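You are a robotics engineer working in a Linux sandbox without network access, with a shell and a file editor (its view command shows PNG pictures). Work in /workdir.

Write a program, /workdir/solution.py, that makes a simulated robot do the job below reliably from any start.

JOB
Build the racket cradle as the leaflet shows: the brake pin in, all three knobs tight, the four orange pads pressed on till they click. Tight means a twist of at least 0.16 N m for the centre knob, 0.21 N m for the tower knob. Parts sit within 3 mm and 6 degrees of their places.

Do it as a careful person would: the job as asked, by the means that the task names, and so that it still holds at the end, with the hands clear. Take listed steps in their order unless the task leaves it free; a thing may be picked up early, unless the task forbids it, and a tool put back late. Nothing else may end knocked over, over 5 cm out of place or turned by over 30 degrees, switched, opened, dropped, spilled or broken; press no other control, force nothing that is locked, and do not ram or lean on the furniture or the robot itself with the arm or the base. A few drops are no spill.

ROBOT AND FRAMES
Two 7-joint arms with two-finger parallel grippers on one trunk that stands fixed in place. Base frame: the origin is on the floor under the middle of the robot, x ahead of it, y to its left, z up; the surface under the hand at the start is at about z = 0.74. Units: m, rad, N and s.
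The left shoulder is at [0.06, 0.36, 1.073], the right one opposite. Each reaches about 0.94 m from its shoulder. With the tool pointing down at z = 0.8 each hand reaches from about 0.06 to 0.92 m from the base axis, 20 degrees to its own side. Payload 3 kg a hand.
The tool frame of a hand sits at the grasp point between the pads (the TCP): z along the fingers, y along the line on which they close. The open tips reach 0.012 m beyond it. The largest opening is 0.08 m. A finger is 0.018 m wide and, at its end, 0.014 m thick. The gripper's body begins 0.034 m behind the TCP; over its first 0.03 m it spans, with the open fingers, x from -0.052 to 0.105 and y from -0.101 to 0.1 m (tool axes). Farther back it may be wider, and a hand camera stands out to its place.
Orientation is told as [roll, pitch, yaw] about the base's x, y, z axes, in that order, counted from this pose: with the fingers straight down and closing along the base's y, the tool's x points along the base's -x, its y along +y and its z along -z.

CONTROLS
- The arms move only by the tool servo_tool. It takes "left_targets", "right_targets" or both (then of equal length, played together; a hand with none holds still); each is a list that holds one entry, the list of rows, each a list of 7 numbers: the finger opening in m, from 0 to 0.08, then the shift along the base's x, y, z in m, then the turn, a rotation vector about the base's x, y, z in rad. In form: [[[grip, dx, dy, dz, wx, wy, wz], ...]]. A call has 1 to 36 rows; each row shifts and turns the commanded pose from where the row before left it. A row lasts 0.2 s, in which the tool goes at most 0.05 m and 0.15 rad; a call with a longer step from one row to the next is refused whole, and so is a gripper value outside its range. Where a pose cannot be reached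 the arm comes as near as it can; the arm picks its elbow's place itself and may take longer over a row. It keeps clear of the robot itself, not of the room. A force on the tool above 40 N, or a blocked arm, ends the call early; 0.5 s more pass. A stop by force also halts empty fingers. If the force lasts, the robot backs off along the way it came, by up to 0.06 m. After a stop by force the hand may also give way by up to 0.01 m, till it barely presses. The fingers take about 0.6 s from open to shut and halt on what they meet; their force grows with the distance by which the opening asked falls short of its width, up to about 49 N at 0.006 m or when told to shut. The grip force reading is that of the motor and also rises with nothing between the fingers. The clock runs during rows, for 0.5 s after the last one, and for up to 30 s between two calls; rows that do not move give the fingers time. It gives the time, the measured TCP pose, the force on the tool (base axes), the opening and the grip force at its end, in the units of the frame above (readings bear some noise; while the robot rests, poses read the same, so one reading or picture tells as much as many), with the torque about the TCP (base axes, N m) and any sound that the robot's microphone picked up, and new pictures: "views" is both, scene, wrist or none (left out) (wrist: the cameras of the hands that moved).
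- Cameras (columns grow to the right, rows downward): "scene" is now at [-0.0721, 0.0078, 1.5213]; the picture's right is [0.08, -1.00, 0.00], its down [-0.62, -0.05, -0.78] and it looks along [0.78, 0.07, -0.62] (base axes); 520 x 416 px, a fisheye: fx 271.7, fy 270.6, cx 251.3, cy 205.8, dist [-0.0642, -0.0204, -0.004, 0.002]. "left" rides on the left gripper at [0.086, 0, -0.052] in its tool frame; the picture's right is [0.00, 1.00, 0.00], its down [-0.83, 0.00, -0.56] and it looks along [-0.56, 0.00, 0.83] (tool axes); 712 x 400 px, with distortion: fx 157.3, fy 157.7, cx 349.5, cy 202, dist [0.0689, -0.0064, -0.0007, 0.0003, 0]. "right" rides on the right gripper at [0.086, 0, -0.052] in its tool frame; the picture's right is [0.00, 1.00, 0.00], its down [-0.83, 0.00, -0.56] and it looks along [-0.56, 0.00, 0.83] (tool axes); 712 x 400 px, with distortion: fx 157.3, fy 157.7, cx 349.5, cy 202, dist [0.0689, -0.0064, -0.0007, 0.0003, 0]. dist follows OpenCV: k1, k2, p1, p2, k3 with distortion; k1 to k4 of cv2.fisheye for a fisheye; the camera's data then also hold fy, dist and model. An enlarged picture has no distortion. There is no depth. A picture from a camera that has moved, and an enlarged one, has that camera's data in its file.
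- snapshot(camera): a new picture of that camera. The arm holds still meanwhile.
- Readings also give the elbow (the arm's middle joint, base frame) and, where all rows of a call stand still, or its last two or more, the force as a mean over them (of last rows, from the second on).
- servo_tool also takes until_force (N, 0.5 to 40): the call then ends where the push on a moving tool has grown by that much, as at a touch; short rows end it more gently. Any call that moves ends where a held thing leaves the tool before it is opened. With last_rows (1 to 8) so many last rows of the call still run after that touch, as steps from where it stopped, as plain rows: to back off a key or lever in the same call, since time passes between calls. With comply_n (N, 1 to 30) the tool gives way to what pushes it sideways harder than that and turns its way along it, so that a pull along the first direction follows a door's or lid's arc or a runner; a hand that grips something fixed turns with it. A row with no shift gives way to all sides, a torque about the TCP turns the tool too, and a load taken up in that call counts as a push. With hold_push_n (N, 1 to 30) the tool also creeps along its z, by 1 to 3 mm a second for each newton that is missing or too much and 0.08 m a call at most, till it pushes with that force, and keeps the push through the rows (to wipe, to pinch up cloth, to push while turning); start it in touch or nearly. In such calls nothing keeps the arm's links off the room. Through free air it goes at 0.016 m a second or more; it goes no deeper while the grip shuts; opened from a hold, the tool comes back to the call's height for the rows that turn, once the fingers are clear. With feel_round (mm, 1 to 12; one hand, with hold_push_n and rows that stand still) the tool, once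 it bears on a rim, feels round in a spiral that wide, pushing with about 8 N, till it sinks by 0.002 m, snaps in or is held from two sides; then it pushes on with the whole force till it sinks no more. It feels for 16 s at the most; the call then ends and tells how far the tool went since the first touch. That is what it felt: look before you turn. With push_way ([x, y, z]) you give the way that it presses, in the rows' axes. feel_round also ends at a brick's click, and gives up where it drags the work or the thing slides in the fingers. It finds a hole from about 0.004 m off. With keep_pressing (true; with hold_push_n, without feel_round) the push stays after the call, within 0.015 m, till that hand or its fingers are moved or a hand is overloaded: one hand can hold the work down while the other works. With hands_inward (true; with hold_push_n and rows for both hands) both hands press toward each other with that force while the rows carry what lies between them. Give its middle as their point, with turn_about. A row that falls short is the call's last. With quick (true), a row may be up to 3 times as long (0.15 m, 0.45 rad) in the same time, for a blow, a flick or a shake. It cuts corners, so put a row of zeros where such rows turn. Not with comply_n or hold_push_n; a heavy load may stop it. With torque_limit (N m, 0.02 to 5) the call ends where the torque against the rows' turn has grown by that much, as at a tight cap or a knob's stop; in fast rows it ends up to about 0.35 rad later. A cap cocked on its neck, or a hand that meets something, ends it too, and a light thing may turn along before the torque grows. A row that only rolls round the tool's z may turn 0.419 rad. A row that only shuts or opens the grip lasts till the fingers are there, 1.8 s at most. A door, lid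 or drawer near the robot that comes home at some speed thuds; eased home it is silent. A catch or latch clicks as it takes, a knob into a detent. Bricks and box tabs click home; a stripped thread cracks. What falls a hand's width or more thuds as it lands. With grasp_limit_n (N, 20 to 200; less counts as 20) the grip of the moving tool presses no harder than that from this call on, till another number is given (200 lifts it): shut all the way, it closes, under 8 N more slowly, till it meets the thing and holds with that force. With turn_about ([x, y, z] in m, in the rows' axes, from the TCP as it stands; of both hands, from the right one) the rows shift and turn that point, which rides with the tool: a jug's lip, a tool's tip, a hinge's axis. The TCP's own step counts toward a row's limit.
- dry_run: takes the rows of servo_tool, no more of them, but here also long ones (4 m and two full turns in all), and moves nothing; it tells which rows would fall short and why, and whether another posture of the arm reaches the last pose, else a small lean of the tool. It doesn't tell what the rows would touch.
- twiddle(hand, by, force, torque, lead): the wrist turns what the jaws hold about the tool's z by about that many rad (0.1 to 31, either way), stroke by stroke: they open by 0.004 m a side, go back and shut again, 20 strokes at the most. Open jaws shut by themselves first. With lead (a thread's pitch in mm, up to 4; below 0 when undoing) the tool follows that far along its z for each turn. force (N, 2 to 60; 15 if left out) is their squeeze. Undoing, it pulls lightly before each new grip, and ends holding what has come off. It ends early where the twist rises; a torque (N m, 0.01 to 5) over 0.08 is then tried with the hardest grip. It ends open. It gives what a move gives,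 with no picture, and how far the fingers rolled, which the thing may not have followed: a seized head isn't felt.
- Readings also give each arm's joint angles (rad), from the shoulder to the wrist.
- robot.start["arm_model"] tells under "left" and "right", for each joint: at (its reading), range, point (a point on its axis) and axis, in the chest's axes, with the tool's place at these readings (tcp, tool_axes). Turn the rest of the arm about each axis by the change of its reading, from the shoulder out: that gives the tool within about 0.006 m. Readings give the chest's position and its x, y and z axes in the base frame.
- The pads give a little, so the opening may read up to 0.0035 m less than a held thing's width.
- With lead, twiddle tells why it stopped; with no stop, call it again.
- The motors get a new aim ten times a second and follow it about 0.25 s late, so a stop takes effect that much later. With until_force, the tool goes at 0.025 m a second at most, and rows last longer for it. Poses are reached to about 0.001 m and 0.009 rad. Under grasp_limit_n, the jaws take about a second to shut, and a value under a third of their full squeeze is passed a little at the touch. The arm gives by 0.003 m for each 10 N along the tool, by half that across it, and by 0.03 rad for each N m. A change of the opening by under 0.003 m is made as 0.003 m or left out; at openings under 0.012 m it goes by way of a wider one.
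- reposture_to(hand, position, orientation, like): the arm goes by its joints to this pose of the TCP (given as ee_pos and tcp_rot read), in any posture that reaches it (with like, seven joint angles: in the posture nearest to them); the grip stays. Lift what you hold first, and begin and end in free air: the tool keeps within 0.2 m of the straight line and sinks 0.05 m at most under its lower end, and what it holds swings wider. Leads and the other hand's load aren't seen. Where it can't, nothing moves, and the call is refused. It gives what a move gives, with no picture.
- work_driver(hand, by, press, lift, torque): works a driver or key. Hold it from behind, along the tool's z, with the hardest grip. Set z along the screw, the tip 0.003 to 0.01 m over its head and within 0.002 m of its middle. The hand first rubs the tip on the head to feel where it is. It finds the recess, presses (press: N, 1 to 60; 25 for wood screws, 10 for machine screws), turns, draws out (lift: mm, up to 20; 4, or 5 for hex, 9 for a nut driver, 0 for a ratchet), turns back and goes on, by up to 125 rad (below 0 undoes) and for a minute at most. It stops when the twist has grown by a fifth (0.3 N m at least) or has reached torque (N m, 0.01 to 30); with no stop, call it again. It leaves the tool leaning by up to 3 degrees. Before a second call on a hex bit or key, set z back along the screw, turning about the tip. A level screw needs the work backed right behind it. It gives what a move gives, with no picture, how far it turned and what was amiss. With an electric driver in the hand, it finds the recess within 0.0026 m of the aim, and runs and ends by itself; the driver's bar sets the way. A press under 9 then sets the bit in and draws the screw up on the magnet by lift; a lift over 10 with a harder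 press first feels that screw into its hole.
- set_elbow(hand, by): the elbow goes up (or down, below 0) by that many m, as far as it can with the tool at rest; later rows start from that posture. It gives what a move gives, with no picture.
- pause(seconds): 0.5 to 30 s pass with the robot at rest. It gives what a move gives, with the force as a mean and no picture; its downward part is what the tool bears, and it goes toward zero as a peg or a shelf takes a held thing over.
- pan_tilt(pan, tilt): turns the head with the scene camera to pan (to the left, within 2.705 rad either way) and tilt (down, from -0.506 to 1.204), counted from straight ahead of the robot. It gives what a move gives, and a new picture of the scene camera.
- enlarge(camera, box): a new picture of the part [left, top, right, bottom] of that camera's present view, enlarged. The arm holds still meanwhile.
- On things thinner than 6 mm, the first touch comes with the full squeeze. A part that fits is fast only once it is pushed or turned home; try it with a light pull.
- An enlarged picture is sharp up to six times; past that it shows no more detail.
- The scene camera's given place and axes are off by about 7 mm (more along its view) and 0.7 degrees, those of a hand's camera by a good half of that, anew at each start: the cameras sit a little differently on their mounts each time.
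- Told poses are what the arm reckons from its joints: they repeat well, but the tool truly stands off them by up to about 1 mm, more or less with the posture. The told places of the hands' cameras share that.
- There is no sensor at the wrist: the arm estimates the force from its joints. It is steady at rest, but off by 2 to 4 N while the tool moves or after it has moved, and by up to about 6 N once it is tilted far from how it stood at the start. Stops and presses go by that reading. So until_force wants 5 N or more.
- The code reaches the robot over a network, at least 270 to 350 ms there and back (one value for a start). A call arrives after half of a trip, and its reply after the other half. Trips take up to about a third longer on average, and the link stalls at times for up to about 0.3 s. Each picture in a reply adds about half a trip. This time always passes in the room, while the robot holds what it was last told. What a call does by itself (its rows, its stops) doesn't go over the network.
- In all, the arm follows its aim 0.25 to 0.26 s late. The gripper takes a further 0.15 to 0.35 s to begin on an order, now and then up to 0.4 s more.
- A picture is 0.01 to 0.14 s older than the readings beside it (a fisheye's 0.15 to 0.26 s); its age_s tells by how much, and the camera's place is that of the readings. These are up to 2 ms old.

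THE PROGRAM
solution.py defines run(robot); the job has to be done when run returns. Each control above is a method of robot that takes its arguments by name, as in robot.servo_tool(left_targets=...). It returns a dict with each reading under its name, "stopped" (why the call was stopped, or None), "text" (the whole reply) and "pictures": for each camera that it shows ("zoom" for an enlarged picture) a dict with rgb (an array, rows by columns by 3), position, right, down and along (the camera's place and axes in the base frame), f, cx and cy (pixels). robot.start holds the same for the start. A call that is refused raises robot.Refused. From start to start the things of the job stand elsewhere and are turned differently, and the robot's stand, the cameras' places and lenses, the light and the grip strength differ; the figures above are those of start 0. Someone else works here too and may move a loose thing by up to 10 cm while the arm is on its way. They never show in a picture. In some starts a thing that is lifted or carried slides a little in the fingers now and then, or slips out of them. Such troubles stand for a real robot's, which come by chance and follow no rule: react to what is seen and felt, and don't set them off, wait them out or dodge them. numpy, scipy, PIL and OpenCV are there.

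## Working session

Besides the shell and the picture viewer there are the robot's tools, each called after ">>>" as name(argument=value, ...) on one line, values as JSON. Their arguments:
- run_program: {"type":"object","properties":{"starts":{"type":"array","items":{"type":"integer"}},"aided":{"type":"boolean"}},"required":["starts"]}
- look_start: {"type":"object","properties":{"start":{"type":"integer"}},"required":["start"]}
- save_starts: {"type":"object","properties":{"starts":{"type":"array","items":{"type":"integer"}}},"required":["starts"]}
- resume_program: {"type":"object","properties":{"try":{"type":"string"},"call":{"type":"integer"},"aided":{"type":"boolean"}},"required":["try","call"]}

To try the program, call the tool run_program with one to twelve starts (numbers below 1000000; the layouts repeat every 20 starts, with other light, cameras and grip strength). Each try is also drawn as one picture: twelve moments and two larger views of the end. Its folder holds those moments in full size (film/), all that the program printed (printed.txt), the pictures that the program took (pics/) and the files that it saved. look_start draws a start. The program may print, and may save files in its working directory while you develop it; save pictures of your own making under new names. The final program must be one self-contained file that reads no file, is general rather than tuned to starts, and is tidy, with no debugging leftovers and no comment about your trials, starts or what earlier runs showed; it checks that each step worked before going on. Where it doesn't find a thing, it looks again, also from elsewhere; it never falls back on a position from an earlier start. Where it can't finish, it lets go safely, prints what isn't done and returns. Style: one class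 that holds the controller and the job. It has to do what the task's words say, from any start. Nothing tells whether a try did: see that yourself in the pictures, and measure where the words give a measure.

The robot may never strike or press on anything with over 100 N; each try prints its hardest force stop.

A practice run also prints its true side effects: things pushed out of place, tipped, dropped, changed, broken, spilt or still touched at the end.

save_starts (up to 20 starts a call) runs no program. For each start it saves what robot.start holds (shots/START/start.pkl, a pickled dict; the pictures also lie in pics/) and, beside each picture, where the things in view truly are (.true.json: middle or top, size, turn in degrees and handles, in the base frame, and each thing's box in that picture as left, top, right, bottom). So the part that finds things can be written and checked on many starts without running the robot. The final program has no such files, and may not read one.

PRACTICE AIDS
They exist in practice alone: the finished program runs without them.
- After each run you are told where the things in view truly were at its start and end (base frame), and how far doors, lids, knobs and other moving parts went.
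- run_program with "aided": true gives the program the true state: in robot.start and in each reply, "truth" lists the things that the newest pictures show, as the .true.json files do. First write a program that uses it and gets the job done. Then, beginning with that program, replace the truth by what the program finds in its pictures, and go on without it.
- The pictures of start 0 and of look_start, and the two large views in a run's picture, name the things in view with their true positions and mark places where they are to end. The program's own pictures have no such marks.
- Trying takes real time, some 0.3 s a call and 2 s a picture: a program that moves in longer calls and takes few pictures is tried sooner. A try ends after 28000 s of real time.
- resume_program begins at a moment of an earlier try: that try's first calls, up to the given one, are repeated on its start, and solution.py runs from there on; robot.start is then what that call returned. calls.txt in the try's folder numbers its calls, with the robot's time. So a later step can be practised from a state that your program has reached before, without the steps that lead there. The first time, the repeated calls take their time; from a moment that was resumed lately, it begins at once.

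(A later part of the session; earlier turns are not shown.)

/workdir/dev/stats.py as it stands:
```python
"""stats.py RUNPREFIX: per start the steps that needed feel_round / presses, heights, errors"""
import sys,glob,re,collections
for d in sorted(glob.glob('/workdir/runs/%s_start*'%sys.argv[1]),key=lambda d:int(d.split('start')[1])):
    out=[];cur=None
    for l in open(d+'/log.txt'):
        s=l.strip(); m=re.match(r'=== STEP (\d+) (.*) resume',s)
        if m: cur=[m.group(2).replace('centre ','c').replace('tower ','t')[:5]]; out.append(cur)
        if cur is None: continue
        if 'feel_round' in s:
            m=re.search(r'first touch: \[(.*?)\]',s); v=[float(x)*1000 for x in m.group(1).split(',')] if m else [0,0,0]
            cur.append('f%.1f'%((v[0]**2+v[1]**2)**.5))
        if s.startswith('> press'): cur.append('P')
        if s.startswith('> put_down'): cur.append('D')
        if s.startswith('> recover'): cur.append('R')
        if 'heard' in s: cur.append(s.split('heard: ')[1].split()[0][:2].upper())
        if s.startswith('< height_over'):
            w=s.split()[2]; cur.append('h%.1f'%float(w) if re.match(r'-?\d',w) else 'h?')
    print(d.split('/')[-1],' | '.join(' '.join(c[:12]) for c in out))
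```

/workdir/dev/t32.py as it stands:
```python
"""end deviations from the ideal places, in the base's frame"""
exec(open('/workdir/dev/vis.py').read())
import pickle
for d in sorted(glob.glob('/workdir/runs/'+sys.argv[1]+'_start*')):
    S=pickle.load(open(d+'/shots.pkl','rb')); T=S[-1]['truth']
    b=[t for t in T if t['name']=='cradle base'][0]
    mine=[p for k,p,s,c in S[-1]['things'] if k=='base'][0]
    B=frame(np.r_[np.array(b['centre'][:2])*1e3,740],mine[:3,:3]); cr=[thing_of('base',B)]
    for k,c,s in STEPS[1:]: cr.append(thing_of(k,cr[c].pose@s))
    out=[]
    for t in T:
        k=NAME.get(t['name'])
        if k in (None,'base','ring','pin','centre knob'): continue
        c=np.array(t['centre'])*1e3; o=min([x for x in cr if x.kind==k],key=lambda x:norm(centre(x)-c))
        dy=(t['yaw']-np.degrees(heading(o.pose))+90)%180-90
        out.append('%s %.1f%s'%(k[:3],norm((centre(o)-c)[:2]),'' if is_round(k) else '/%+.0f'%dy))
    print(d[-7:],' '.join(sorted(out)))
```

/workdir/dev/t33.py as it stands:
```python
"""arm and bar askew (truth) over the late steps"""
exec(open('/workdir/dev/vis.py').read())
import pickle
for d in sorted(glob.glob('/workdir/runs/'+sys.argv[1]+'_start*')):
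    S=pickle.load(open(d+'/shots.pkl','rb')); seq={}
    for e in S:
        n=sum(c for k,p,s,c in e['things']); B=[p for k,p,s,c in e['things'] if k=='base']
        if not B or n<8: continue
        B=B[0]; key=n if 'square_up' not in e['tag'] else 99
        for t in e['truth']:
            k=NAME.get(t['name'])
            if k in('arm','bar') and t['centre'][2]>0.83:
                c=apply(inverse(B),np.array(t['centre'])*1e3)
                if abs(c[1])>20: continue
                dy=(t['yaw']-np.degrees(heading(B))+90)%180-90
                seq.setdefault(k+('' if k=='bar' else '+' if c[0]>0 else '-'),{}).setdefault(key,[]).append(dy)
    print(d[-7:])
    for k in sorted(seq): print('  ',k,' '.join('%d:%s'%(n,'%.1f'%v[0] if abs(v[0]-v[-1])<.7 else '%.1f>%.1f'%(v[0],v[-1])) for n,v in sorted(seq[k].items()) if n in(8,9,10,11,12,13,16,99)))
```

```bash
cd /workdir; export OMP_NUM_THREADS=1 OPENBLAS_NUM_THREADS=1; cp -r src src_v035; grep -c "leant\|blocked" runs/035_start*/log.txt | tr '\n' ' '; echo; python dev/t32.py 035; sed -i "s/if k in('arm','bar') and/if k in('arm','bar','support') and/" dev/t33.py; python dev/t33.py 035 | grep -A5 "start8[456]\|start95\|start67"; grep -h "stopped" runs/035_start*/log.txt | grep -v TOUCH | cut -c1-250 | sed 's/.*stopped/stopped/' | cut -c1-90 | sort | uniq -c
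```

```text
runs/035_start62/log.txt:0 runs/035_start67/log.txt:0 runs/035_start73/log.txt:0 runs/035_start78/log.txt:0 runs/035_start84/log.txt:0 runs/035_start85/log.txt:0 runs/035_start86/log.txt:0 runs/035_start94/log.txt:0 runs/035_start95/log.txt:0 runs/035_start96/log.txt:0 runs/035_start97/log.txt:0 runs/035_start99/log.txt:0 
start62 arm 0.4/-1 arm 1.0/-1 bar 1.0/-0 blo 0.3/-2 blo 0.6/-1 pad 2.4 pad 2.5 pad 2.7 sup 0.8/-1 sup 1.0/-2 tow 0.2 tow 1.0
start67 arm 0.4/-3 arm 0.9/-1 bar 1.0/-0 blo 1.0/-1 blo 1.3/-0 pad 0.7 pad 6.0 pad 6.2 sup 0.3/-3 sup 1.0/-4 tow 0.5 tow 1.6
start73 arm 0.8/-2 arm 1.7/+0 bar 1.0/+0 blo 0.6/-1 blo 0.8/-3 pad 2.5 pad 3.1 pad 3.3 sup 0.6/-4 sup 0.7/-3 tow 1.0 tow 1.4
start78 arm 1.3/-1 arm 1.6/-0 bar 1.0/-0 blo 1.0/-0 blo 1.3/-0 pad 1.7 pad 1.9 pad 2.8 sup 0.8/-2 sup 1.2/-3 tow 1.0 tow 1.4
start84 arm 1.3/-2 arm 1.7/+1 bar 0.0/-1 blo 1.4/+1 blo 1.7/-1 pad 1.8 pad 2.3 pad 4.1 sup 0.6/-4 sup 1.3/-3 tow 1.2 tow 1.2
start85 arm 0.4/-0 arm 1.1/+3 bar 1.0/-0 blo 0.2/-0 blo 1.5/+1 pad 0.6 pad 1.7 pad 4.5 sup 0.8/-3 sup 1.0/-3 tow 0.3 tow 0.8
start86 arm 0.5/+0 arm 1.4/-2 bar 1.0/+0 blo 0.7/-1 blo 1.3/-2 pad 0.5 pad 2.3 pad 4.5 sup 0.5/-2 sup 0.6/+4 tow 0.6 tow 0.9
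start94 arm 0.9/-1 arm 2.6/-0 bar 1.4/-1 blo 1.6/-2 blo 3.1/-1 pad 2.1 pad 2.4 pad 3.4 sup 1.3/-4 sup 2.6/-4 tow 1.6 tow 3.0
start95 arm 1.6/-3 arm 2.0/-4 bar 1.0/-1 blo 1.6/-2 blo 2.9/-3 pad 3.6 pad 3.8 pad 4.0 sup 2.0/-3 sup 2.1/-5 tow 2.4 tow 3.0
start96 arm 1.1/-0 arm 2.0/+1 bar 1.0/+1 blo 0.6/-0 blo 1.5/-0 pad 0.8 pad 1.6 pad 2.7 sup 1.4/-3 sup 2.0/-3 tow 0.4 tow 1.6
start97 arm 1.1/-1 arm 1.2/-1 bar 0.0/+0 blo 1.8/-1 blo 2.1/-4 pad 1.6 pad 1.9 pad 2.4 sup 1.2/-3 sup 1.9/-3 tow 0.9 tow 1.7
start99 arm 1.4/-1 arm 1.7/-1 bar 1.0/-1 blo 1.0/-1 blo 1.5/-1 pad 1.4 pad 1.8 pad 2.8 sup 1.1/-4 sup 1.3/-4 tow 0.6 tow 0.9
start67
   arm+ 8:0.7 9:0.8 10:0.9 11:0.8>-2.2 12:-3.2>-4.2 13:-4.2 16:-5.2 99:-5.2>-3.2
   arm- 8:0.7 9:0.8 10:0.9 11:0.8>-1.2 12:-1.2>-2.2 13:-1.2 16:-3.2 99:-3.2>-1.2
   bar 8:0.7 9:0.8 10:0.9 11:0.8>-0.2 12:-0.2>-1.2 13:-1.2 16:-2.2 99:-2.2>-0.2
   support+ 9:-0.1>0.9 10:-0.1 11:-0.2>-4.2 12:-4.2 13:-3.2 16:-5.2 99:-5.2>-3.2
   support- 8:0.8 9:0.8 10:0.9 11:0.8>-4.2 12:-4.2>-5.2 13:-4.2 16:-6.2 99:-6.2>-4.2
--
start84
   arm+ 8:-0.7 9:-0.7 10:-0.7 11:0.3>1.4 12:1.4>0.2 13:0.2 16:-0.7 99:-0.8>1.2
   arm- 8:0.3 9:0.3 10:0.3 11:0.3>-1.6 12:-1.6>-2.8 13:-2.8>-1.8 16:-3.7>-2.7 99:-2.8>-1.8
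   bar 8:-0.7 9:0.3 10:0.3 11:0.3>-0.6 12:-0.6>-1.8 13:-1.8>-0.8 16:-2.7>-1.7 99:-1.8>-0.8
   support+ 9:-0.7 10:-0.7 11:-0.7>-3.6 12:-3.6>-4.8 13:-4.8>-3.8 16:-5.7>-4.7 99:-4.8>-3.8
   support- 8:-0.7 9:-0.7 10:-0.7 11:0.3>-2.6 12:-2.6>-3.8 13:-3.8>-2.8 16:-4.7>-3.7 99:-3.8>-2.8
start85
   arm+ 8:-0.3 9:-0.3 10:0.8 11:1.8>0.7 12:0.7>-3.2 13:-3.2 16:-2.2 99:-2.3>-0.2
   arm- 8:-0.3 9:-0.3 10:1.8 11:1.8>3.7 12:3.7>-0.2 13:-0.2 16:-0.2 99:-0.3>2.8
   bar 8:-1.3 9:-1.3 10:0.8 11:0.8 12:0.7>-3.2 13:-3.2 16:-2.2 99:-2.3>-0.2
   support+ 8:-1.3 9:-1.3 10:-0.2 11:0.8>-2.3 12:-2.3>-6.2 13:-6.2 16:-6.2>-5.2 99:-5.3>-3.2
   support- 9:-0.2 10:0.8 11:1.8>4.7 12:3.7>-5.2 13:-5.2 16:-5.2 99:-5.3>-3.2
start86
   arm+ 8:0.1 9:0.0 10:0.0 11:1.0>-3.0 12:-3.0 13:-3.1 16:-1.9 99:-2.0>0.1
   arm- 8:0.1 9:0.0 10:0.0 11:1.0>-4.0 12:-4.0>-5.1 13:-5.1 16:-3.9 99:-4.0>-1.9
   bar 8:1.1 9:1.0 10:0.0 11:1.0>-2.0 12:-2.0>-3.1 13:-3.1 16:-1.9 99:-2.0>0.1
   support+ 9:0.0 10:0.0 11:-0.0>-3.0 12:-3.0>0.9 13:0.9 16:2.1 99:2.0>4.1
   support- 8:0.0>1.0 9:1.0 10:2.0 11:3.0>-4.0 12:-4.0>-5.1 13:-5.1 16:-4.9>-3.9 99:-4.0>-1.9
--
start95
   arm+ 8:0.3 9:0.3 10:0.4 11:0.3>-2.7 12:-1.7>-3.7 13:-3.7>-4.6 16:-3.8>-2.8 99:-2.8
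   arm- 8:-0.7 9:-0.7 10:-0.6 11:-0.7>-4.7 12:-3.7>-4.7 13:-4.7 16:-4.8>-3.8 99:-3.8
   bar 8:0.3 9:0.3 10:0.4 11:0.3>-1.7 12:-0.7>-2.7 13:-1.7>-2.6 16:-2.8>-1.8 99:-1.8>-0.7
   support+ 9:0.4 10:0.4 11:0.3>-4.7 12:-4.7 13:-4.7 16:-4.8>-3.8 99:-3.8>-2.7
   support- 8:0.3>-0.7 9:0.3 10:0.4 11:1.3>-5.7 12:-4.7>-5.7 13:-5.7 16:-5.8>-4.8 99:-4.8
      2 stopped in row 2 (left hand): it sank and bears again, or is held from two sides
      4 stopped in row 2 (left hand): it sank and bears again, or is held from two sides 
      1 stopped in row 2 (left hand): it sank and bears again, or is held from two sides t
      1 stopped in row 2 (left hand): it sank and bears again, or is held from two sides the
      1 stopped in row 2 (left hand): it sank and bears again, or is held from two sides the l
      2 stopped in row 2 (right hand): it sank and bears again, or is held from two sides t
      1 stopped in row 4 (left hand): the held thing left the tool 
      1 stopped in row 6 (right hand): the held thing left the tool heard: thud
```

View /workdir/runs/035_start85/film.png

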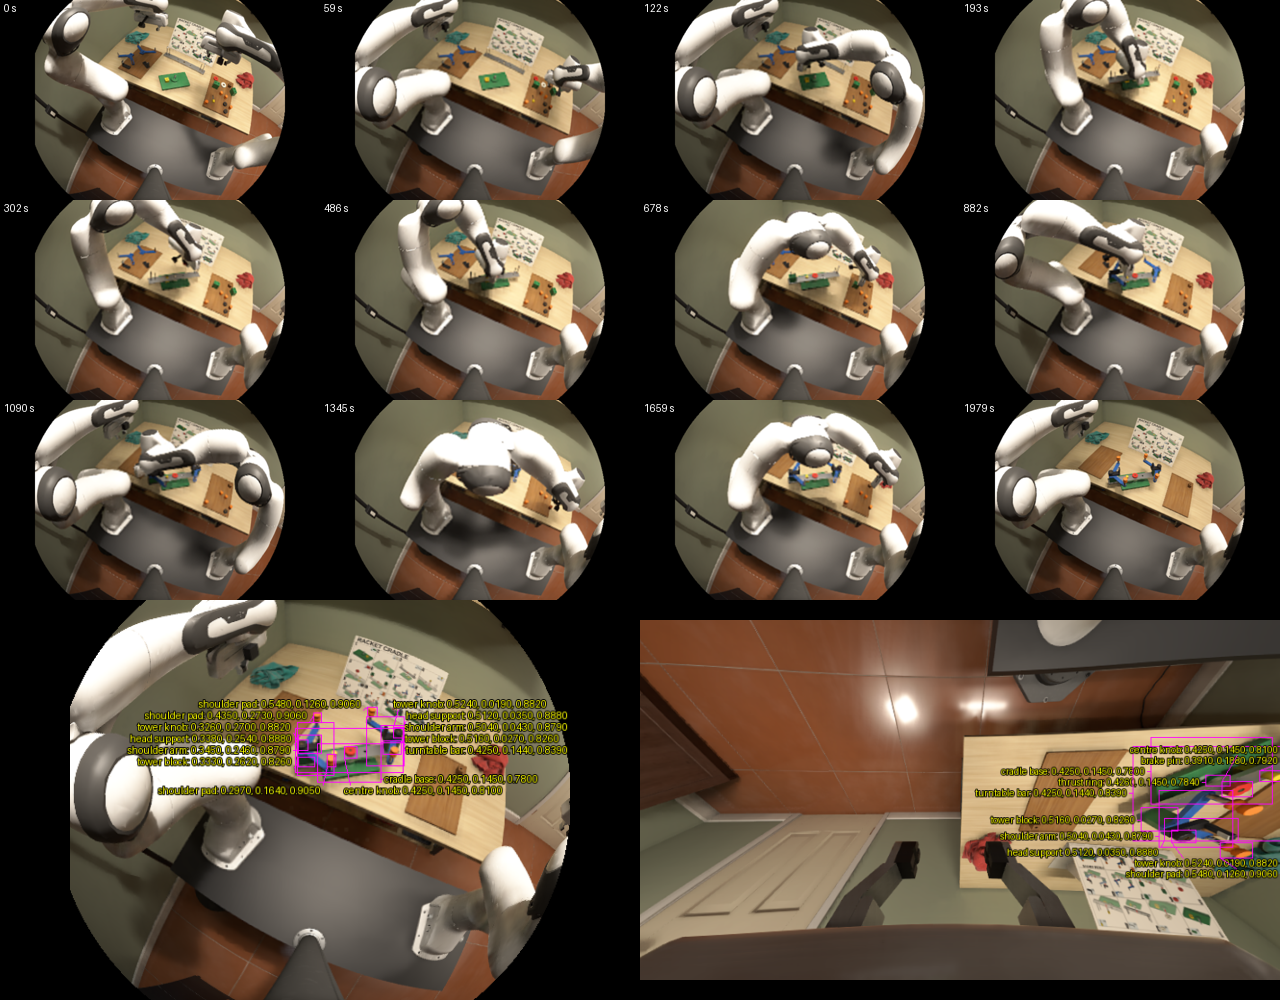

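```bash
cd /workdir; awk '/=== STEP 11/{f=1} /=== STEP 12/{f=0} f' runs/035_start86/log.txt | awk '/> secure/{g=1} g' | grep -v "track\|picture" | cut -c1-175 | sed 's/{.by.: 2.0.*lead.: 1.0}//' | awk 'NR<14 || NR>36' | head -40
```

```text
  > secure tower knob(427.4 55.9 881.0 | yaw -4.3 lean 0.6) s0.88 (-160.0 0.0 84.0 | yaw 180.0 lean 0.0)
    > height_over tower knob(427.4 55.9 881.0 | yaw -4.3 lean 0.6) s0.88
      #579 t1352 servo_t l 1  (426.8 56.2 921.3 | yaw -49.5 slant 1.3) w46.1 F[1, 0, -2] Tz-0.14 q3 0.00 ey303  
      #580 t1354 servo_t l 9  (463.9 -47.8 961.5 | yaw -120.0 slant 0.3) w46.1 F[0, 1, -1] Tz-0.16 q3 0.13 ey262  
      TRUE pin (463, 155, 793) y-83 t4; support (528, 338, 888) y68 t0; bar (480, 207, 839) y70 t0; knob (535, 357, 882) y60 t0; knob (426, 56, 889) y86 t0
    < height_over 5.10 tower knob(425.7 56.5 879.5 | yaw -4.0 lean 0.7) s0.88 
    > tighten tower knob(425.7 56.5 879.5 | yaw -4.0 lean 0.7) s0.88 5.10
      > from_above [425.9, 56.4, 890.4] 46.41 [0.0, -0.5, -1.0, -1.5, -2.0] [-0.9, 0.3, -0.0]
      < from_above [left, (425.9 56.4 890.6 | yaw -90.0 slant 0.0)] 
      #583 t1358 servo_t l 4  (425.5 56.9 921.4 | yaw -90.0 slant 0.2) w46.1 F[2, 0, 0] Tz-0.06 q3 0.07 ey303  
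      #584 t1360 servo_t l 4 {'until_force': 7.0} (425.8 56.8 905.9 | yaw -90.2 slant 0.1) w46.1 F[1, 0, 2] Tz0.00 q3 0.07 ey296  
      #585 t1362 servo_t l 5 {'until_force': 7.0} (425.9 55.8 895.4 | yaw -89.7 slant 0.1) w46.1 F[0, 2, 1] Tz0.11 q3 0.07 ey291  
      #586 t1370 twiddle l 0  (426.0 56.0 895.2 | yaw 155.5 slant 0.2) w48.2 F[0, 1, 0] Tz-0.04 q3 0.21 ey294  fingers roll
      #610 t1518 twiddle l 0  (425.2 56.4 891.9 | yaw 155.5 slant 0.1) w48.2 F[-1, -1, 1] Tz-0.03 q3 0.51 ey302  fingers ro
      #611 t1522 servo_t l 14 {'until_force': 9} (425.3 56.8 891.8 | yaw -89.9 slant 0.1) w48.2 F[0, 2, 0] Tz-0.04 q3 0.37 ey298  
      #612 t1531 twiddle l 0  (424.8 57.0 891.9 | yaw 155.4 slant 0.2) w46.1 F[0, -2, 0] Tz0.05 q3 0.52 ey302  fingers roll
      #613 t1534 servo_t l 14 {'until_force': 9} (426.4 56.9 891.3 | yaw -89.8 slant 0.1) w46.4 F[-1, -1, -1] Tz0.00 q3 0.37 ey298  
      #614 t1543 twiddle l 0  (426.0 56.0 892.0 | yaw 155.2 slant 0.3) w47.9 F[-1, -2, 2] Tz0.04 q3 0.53 ey303  fingers rol
      #615 t1547 servo_t l 14 {'until_force': 9} (426.8 57.7 889.4 | yaw -89.5 slant 0.3) w48.2 F[1, -1, 0] Tz-0.05 q3 0.37 ey298  
      #616 t1555 twiddle l 0  (425.9 57.2 890.2 | yaw 155.6 slant 0.6) w45.7 F[-1, -3, 0] Tz0.06 q3 0.54 ey303  fingers rol
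      #617 t1559 servo_t l 14 {'until_force': 9} (426.7 58.2 889.3 | yaw -89.5 slant 0.5) w46.4 F[0, 2, 0] Tz-0.02 q3 0.38 ey298  
      #618 t1568 twiddle l 0  (425.4 55.8 889.9 | yaw 155.2 slant 0.5) w47.9 F[0, -3, 1] Tz-0.12 q3 0.55 ey303  fingers rol
      #619 t1571 servo_t l 14 {'until_force': 9} (426.4 58.5 890.5 | yaw -89.6 slant 0.3) w48.2 F[2, -1, -1] Tz-0.03 q3 0.39 ey299  
      #620 t1580 twiddle l 0  (425.0 57.0 891.3 | yaw 155.1 slant 0.6) w45.7 F[-2, -4, 1] Tz0.03 q3 0.55 ey303  fingers rol
      #621 t1583 servo_t l 14 {'until_force': 9} (426.4 58.7 890.4 | yaw -89.0 slant 0.3) w46.4 F[0, 0, 0] Tz-0.07 q3 0.39 ey299  
      #622 t1592 twiddle l 0  (424.3 55.6 891.5 | yaw 155.9 slant 0.7) w47.5 F[-1, -7, 0] Tz0.06 q3 0.55 ey303  fingers rol
      #623 t1596 servo_t l 14 {'until_force': 9} (427.4 59.4 888.4 | yaw -89.6 slant 0.3) w48.2 F[0, 0, 0] Tz-0.06 q3 0.39 ey298  
      #624 t1613 twiddle l 0  (426.4 59.5 888.8 | yaw -135.9 slant 0.3) w46.4 F[2, 0, 0] Tz-0.14 q3 0.46 ey301 the twist at
      #625 t1614 servo_t l 1  (426.4 59.6 888.8 | yaw -135.9 slant 0.3) w46.4 F[2, 0, 0] Tz-0.14 q3 0.46 ey301  
      #626 t1616 servo_t l 3  (425.3 60.1 913.3 | yaw -135.9 slant 0.3) w46.4 F[2, 2, 0] Tz0.00 q3 0.47 ey305  
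    < tighten True 
    > flatten tower knob(425.7 56.5 879.5 | yaw -4.0 lean 0.7) s0.88
    > find_cradle
      #627 t1617 servo_t l 1  (425.6 59.8 936.8 | yaw -135.9 slant 0.3) w46.4 F[1, 1, -1] Tz-0.05 q3 0.47 ey309  
      #628 t1619 repostu l 0  (407.2 149.8 964.8 | yaw -120.1 slant 17.1) w46.4 F[1, 1, 1] Tz0.11 q3 -0.00 ey356  
      TRUE knob (538, 357, 882) y59 t0; bar (482, 207, 839) y69 t0; block (533, 347, 826) y68 t0; support (432, 78, 888) y-107 t0; arm (527, 329, 879) y67 t0; knob (425, 58, 8
    > height_over tower knob(424.4 58.1 879.2 | yaw -4.6 lean 0.7) s0.88
      #631 t1623 servo_t l 5  (461.7 -45.2 961.2 | yaw -119.9 slant 0.2) w46.4 F[1, 2, 1] Tz-0.03 q3 0.08 ey261  
    < height_over -0.67 tower knob(425.5 58.0 873.6 | yaw -6.4 lean 0.9) s0.88 
  < secure tower knob(425.5 58.0 873.6 | yaw -6.4 lean 0.9) s0.88 cpu 2.5
```

```bash
cd /workdir; for n in $(grep -n "^ *! RuntimeError the left arm finds no way" runs/035_start96/log.txt | cut -d: -f1 | awk 'NR==1||$1>p+6{print} {p=$1}'); do sed -n $((n-9)),$((n+2))p runs/035_start96/log.txt | grep -v "TRUE\|track" | cut -c1-230; echo ...; done; n=$(grep -n "has moved" runs/035_start95/log.txt | head -1| cut -d: -f1); sed -n $((n-8)),$((n+22))p runs/035_start95/log.txt | grep -v "track" | cut -c1-200
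```

```text
  > clear_site
  > fetch block bar(646.6 141.8 789.1 | yaw 118.9 lean 0.1) s0.82 (149.0 0.0 12.0 | yaw 0.0 lean 0.0)
    > search block
    > inspect left block(667.3 -145.7 747.6 | yaw 23.0 lean 0.1) s0.92
      > park right
        #297 t718 repostu r 0  (299.5 -579.7 1120.1 | yaw 0.2 slant 0.3) w52.4 F[0, 0, -1] Tz-0.39 q3 -0.01 ey-258  
      ! RuntimeError the left arm finds no way
    ! RuntimeError the left arm finds no way
  ! RuntimeError the left arm finds no way
...
  < find_cradle  cpu 1.0
  > clear_site
  > fetch pad arm(569.4 283.4 850.7 | yaw 118.0 lean 0.4) s0.77 (-66.4 -88.5 40.6 | yaw 0.0 lean 0.0)
    > search pad
    > inspect left pad(601.2 -136.0 748.3 | yaw -0.8 lean 0.0) s0.77
      > park right
        #704 t1830 repostu r 0  (300.0 -579.9 1120.2 | yaw -0.1 slant 0.0) w46.2 F[1, -1, -1] Tz-0.10 q3 -0.01 ey-258  
      ! RuntimeError the left arm finds no way
    ! RuntimeError the left arm finds no way
  ! RuntimeError the left arm finds no way
...
      #331 t748 servo_t l 11  (612.0 545.1 905.8 | yaw 0.0 slant 0.5) w45.9 F[0, 1, 0] Tz-0.01 q3 -0.12 ey406  
      #333 picture 70 fetch/inspect
    < inspect arm(602.0 544.6 748.0 | yaw -0.0 lean 0.1) s0.83 arm(602.0 544.6 748.0 | yaw -0.0 lean 0.1) s0.83 cpu 3.1
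    > take arm(602.0 544.6 748.0 | yaw -0.0 lean 0.1) s0.83 plan[left c0.94 take(592.0 544.6 761.3 | yaw -90.0 slant 0.1) w48 o62 early1.9 seat(548.3 378.6 851.6 | yaw 81.8 lean 0.2)]
      > grip arm(602.0 544.6 748.0 | yaw -0.0 lean 0.1) s0.83 plan[left c0.94 take(592.0 544.6 761.3 | yaw -90.0 slant 0.1) w48 o62 early1.9 seat(548.3 378.6 851.6 | yaw 81.8 lean 0.2)]
        #334 t756 servo_t l 11  (592.6 545.5 816.5 | yaw -90.2 slant 0.2) w61.9 F[-1, 1, 1] Tz0.21 q3 0.13 ey450  
        #336 picture 71 fetch/take/grip
        TRUE arm (542, 554, 776) y0 t0
        ! RuntimeError the arm has moved
      ! RuntimeError the arm has moved
    ! RuntimeError the arm has moved
  ! RuntimeError the arm has moved
> recover
> mount arm bar(525.5 220.4 789.2 | yaw 81.8 lean 0.2) s0.87 (160.0 0.0 62.0 | yaw 0.0 lean 0.0)
  === STEP 6 arm resume at call 336 cpu 37
  > find_cradle
    #337 t759 servo_t l 2  (592.5 544.8 882.9 | yaw -90.0 slant 0.0) w61.9 F[1, 2, 1] Tz0.08 q3 0.16 ey433  
    #338 t762 repostu l 0  (503.7 155.3 965.0 | yaw -75.2 slant 17.3) w61.9 F[-1, 0, 2] Tz-0.06 q3 0.05 ey310  
    #340 picture 72 find_cradle
  > clear_site
  > fetch arm bar(525.0 220.5 789.2 | yaw 81.7 lean 0.1) s0.87 (160.0 0.0 62.0 | yaw 0.0 lean 0.0)
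    > search arm
      > overlook [571.0, 544.6, 776.1] [-70, 0, 340] [arm]
        #341 t768 servo_t l 8  (563.1 483.8 1038.4 | yaw -75.2 slant 17.3) w61.9 F[-2, 0, 2] Tz0.00 q3 -0.26 ey373  
        #342 t770 servo_t l 5  (562.8 483.5 1039.1 | yaw -44.8 slant 0.1) w61.9 F[1, 0, 0] Tz0.03 q3 -0.30 ey381  
        #344 picture 73 fetch/search/overlook
        > notice rec [arm]
```

```bash
cd /workdir; export OMP_NUM_THREADS=1 OPENBLAS_NUM_THREADS=1; python dev/stats.py 035 | cut -c10-330
```

```text
62 ring h0.7 R | bar h0.3 R | pin h0.9 R | cknob h7.3 h0.6 R | block h-2.9 R | block h-2.1 R | arm h-1.3 R | arm h-2.6 R | suppo h1.5 R | suppo f4.7 h1.8 R | tknob h6.8 h-0.9 R | tknob h6.5 h0.0 R | pad h1.1 P SN h-0.0 R | pad h1.4 P SN h-0.3 R | pad h1.9 P SN h0.7 R | pad h2.5 P SN h2.0 R
67 ring h1.0 R | bar h-0.1 R | pin h-0.6 R | cknob h6.8 h0.9 R | block h-2.0 R | block h-2.5 R | arm h-1.7 R | arm h-1.3 R | suppo R | suppo h2.4 R | suppo D h1.9 R | tknob h8.4 h-0.5 R | tknob h7.8 h0.4 R | pad h1.1 P SN h-0.1 R | pad h0.9 P SN h-0.3 R | pad h2.6 P SN h2.0 R | pad h2.1 P SN h1.0 R
73 ring D D h0.6 R | bar h-0.1 R | pin h-0.4 R | cknob h6.8 h-0.7 R | block f1.1 h0.3 R | block h-0.3 R | arm h0.1 R | arm f1.6 h-0.1 R | suppo f4.0 h2.2 R | suppo h0.7 R | tknob f0.1 h7.3 h0.1 R | tknob h7.0 h0.5 R | pad h1.8 P SN h0.5 R | pad h2.1 P h2.3 P SN h1.1 R | pad h1.8 P SN h0.4 R | pad h1.6 P SN h0.3 R
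78 ring h0.3 R | bar h0.2 R | pin h0.1 R | cknob h6.6 h-1.9 R | block h-3.0 R | block h-3.9 R | arm h-1.6 R | arm h-1.5 R | suppo h2.8 R | suppo h2.0 R | tknob h7.6 h1.6 R | tknob h6.6 h-2.0 R | pad h1.7 P SN h0.6 R | pad h1.1 P SN h-0.2 R | pad h1.1 P SN h-0.0 R | pad h1.7 P SN h0.4 R
84 ring h0.4 R | bar h0.1 R | pin D h-0.2 R | cknob h7.7 h-1.2 R | block h-2.7 R | block h-2.6 R | arm h-1.6 R | arm h-2.2 R | suppo h2.7 R | suppo h1.8 R | tknob h7.7 h0.8 R | tknob h7.3 h-0.9 R | pad h1.6 P SN h0.9 R | pad h1.5 P SN h0.7 R | pad h1.2 P SN h0.3 R | pad h1.8 P SN h0.7 R
85 ring h0.6 R | bar h-0.9 R | pin h-0.1 R | cknob h6.4 h-0.2 R | block h-3.0 R | block h-3.6 R | arm h-1.4 R | arm h-0.6 R | suppo h0.7 R | suppo f2.7 h1.8 R | tknob h6.6 h-0.2 R | tknob h6.3 h1.2 h-1.4 R | pad h1.9 P SN h0.6 R | pad h2.3 P SN h1.2 R | pad h2.5 P SN h1.3 R | pad h2.4 P SN h1.4 R
86 ring h0.2 R | bar h-0.0 R | pin h-0.2 R | cknob h7.2 h-1.7 R | block h-2.6 R | block h-2.8 R | arm h-1.7 R | arm h-2.3 R | suppo h0.4 R | suppo h1.6 R | tknob h7.9 h1.2 R | tknob h5.1 h-0.7 R | pad h2.0 P SN h1.1 R | pad h2.4 P SN h1.7 R | pad h1.7 P SN h0.6 R | pad h2.6 P SN h1.6 R
94 ring h0.1 R | bar h0.6 R | pin D h-0.4 R | cknob h7.0 h-0.6 R | block f1.9 h-0.9 R | block h-0.1 R | arm h-0.2 R | arm h3.0 P h-0.3 R | suppo h1.3 R | suppo h2.5 R | tknob h6.5 h-0.8 R | tknob h6.5 h-1.0 R | pad h2.3 P h2.3 P SN h1.1 R | pad h1.5 P SN h0.7 R | pad h1.1 P SN h-0.1 R | pad h1.5 P SN h0.0 R
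95 ring h0.1 R | bar h0.3 R | pin h-1.0 R | cknob h5.7 h-1.9 R | block h-2.0 R | block h-2.6 R | arm R | arm h-1.9 R | arm h-1.8 R | suppo h2.3 R | suppo h0.6 R | tknob h7.3 h1.4 R | tknob f4.0 h7.3 h0.4 R | pad h2.4 P SN h1.0 R | pad h1.4 P SN h0.2 R | pad h1.7 P SN h0.3 R | pad h1.2 P SN h0.1 R
96 ring h0.8 R | bar h0.1 R | pin D h-1.8 R | cknob h6.0 h0.5 R | block R | block f1.1 h-0.4 R | block f1.3 h-0.3 R | arm h-0.3 R | arm h0.2 R | suppo h2.1 R | suppo h2.4 R | tknob f0.6 h6.6 h0.6 R | tknob h7.0 h0.6 R | pad R | pad h2.1 P SN h1.0 R | pad h1.9 P SN h0.7 R | pad h0.4 P SN h-0.6 R | pad h1.7 P SN h0.1 R
97 ring D h0.1 R | bar h-0.6 R | pin R | pin D h-0.3 R | cknob h6.7 h-1.3 R | block TH R | block h-3.2 R | block h-2.7 R | arm h-2.5 R | arm h-2.0 R | suppo h2.0 R | suppo h1.3 R | tknob h7.5 h-0.8 R | tknob h7.0 h0.8 R | pad h1.5 P SN h0.5 R | pad h1.5 P SN h0.2 R | pad h3.2 P SN h1.6 R | pad h0.9 P SN h-0.5 R
99 ring D h0.4 R | bar h-0.8 R | pin D h-0.0 R | cknob h7.2 h-1.7 R | block h-0.4 R | block h-0.3 R | arm h0.7 R | arm f1.5 h-0.0 R | suppo h1.5 R | suppo h2.0 R | tknob h7.2 h-0.3 R | tknob h7.0 h0.7 R | pad h1.0 P h1.0 P SN h0.0 R | pad h1.4 P h1.1 P SN h-0.2 R | pad h1.7 P h1.6 P SN h0.8 R | pad h2.6 P h2.4 P SN h1.0
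```

```bash
cd /workdir; ls; ls src dev runs | head -120; wc -l src/*.py
```

```text
build.py
dev
pics
runs
shots
solution.py
src
src_v023
src_v025
src_v027
src_v029
src_v033
src_v034
src_v035
start0
dev:
__pycache__
appendix.py
colours.pkl
dbg.py
drop.py
ds.py
ed.py
exp_head.py
fixtures.pkl
fr.py
g0.py
kin.py
lg.py
m1.py
m2.py
m3.py
m4.py
m5.py
m6.py
m7.py
meas.py
mk.py
mo.py
mounts.pkl
rb.py
sheet.py
show.py
sim.py
st.py
stats.py
stuck.pkl
stuck.py
t1.py
t10.py
t11.py
t12.py
t2.py
t20.py
t21.py
t22.py
t23.py
t23v.py
t24.py
t25.py
t26.py
t3.py
t30.py
t31.py
t32.py
t33.py
t34.py
t4.py
t5.py
t6.py
t7.py
t8.py
t9.py
truth.py
vis.py
x1.py
x_cam.py
x_coax.py
x_spin.py

runs:
002_start0
003_start0
004_start0
005_start0
006_start0
007_start0
008_start0
009_start0
009_start10
009_start4
010_start1
010_start11
010_start13
010_start15
010_start17
010_start2
010_start3
010_start5
010_start6
010_start7
010_start8
010_start9
011_start0
011_start1
012_start0
012_start1
013_start1
014_start0
014_start1
015_start1
016_start1
017_start1
018_start1
019_start1
020_start1
021_start1
022_start1
023_start0
023_start2
023_start3
023_start4
023_start5
023_start6
023_start7
023_start8
024_start1
024_start10
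024_start11
024_start12
024_start13
024_start14
024_start15
024_start16
024_start17
   183 src/a_geometry.py
   128 src/b_models.py
   188 src/c_edges.py
   353 src/d_finding.py
   262 src/e_reach.py
  1162 src/f_job.py
  2276 total
```

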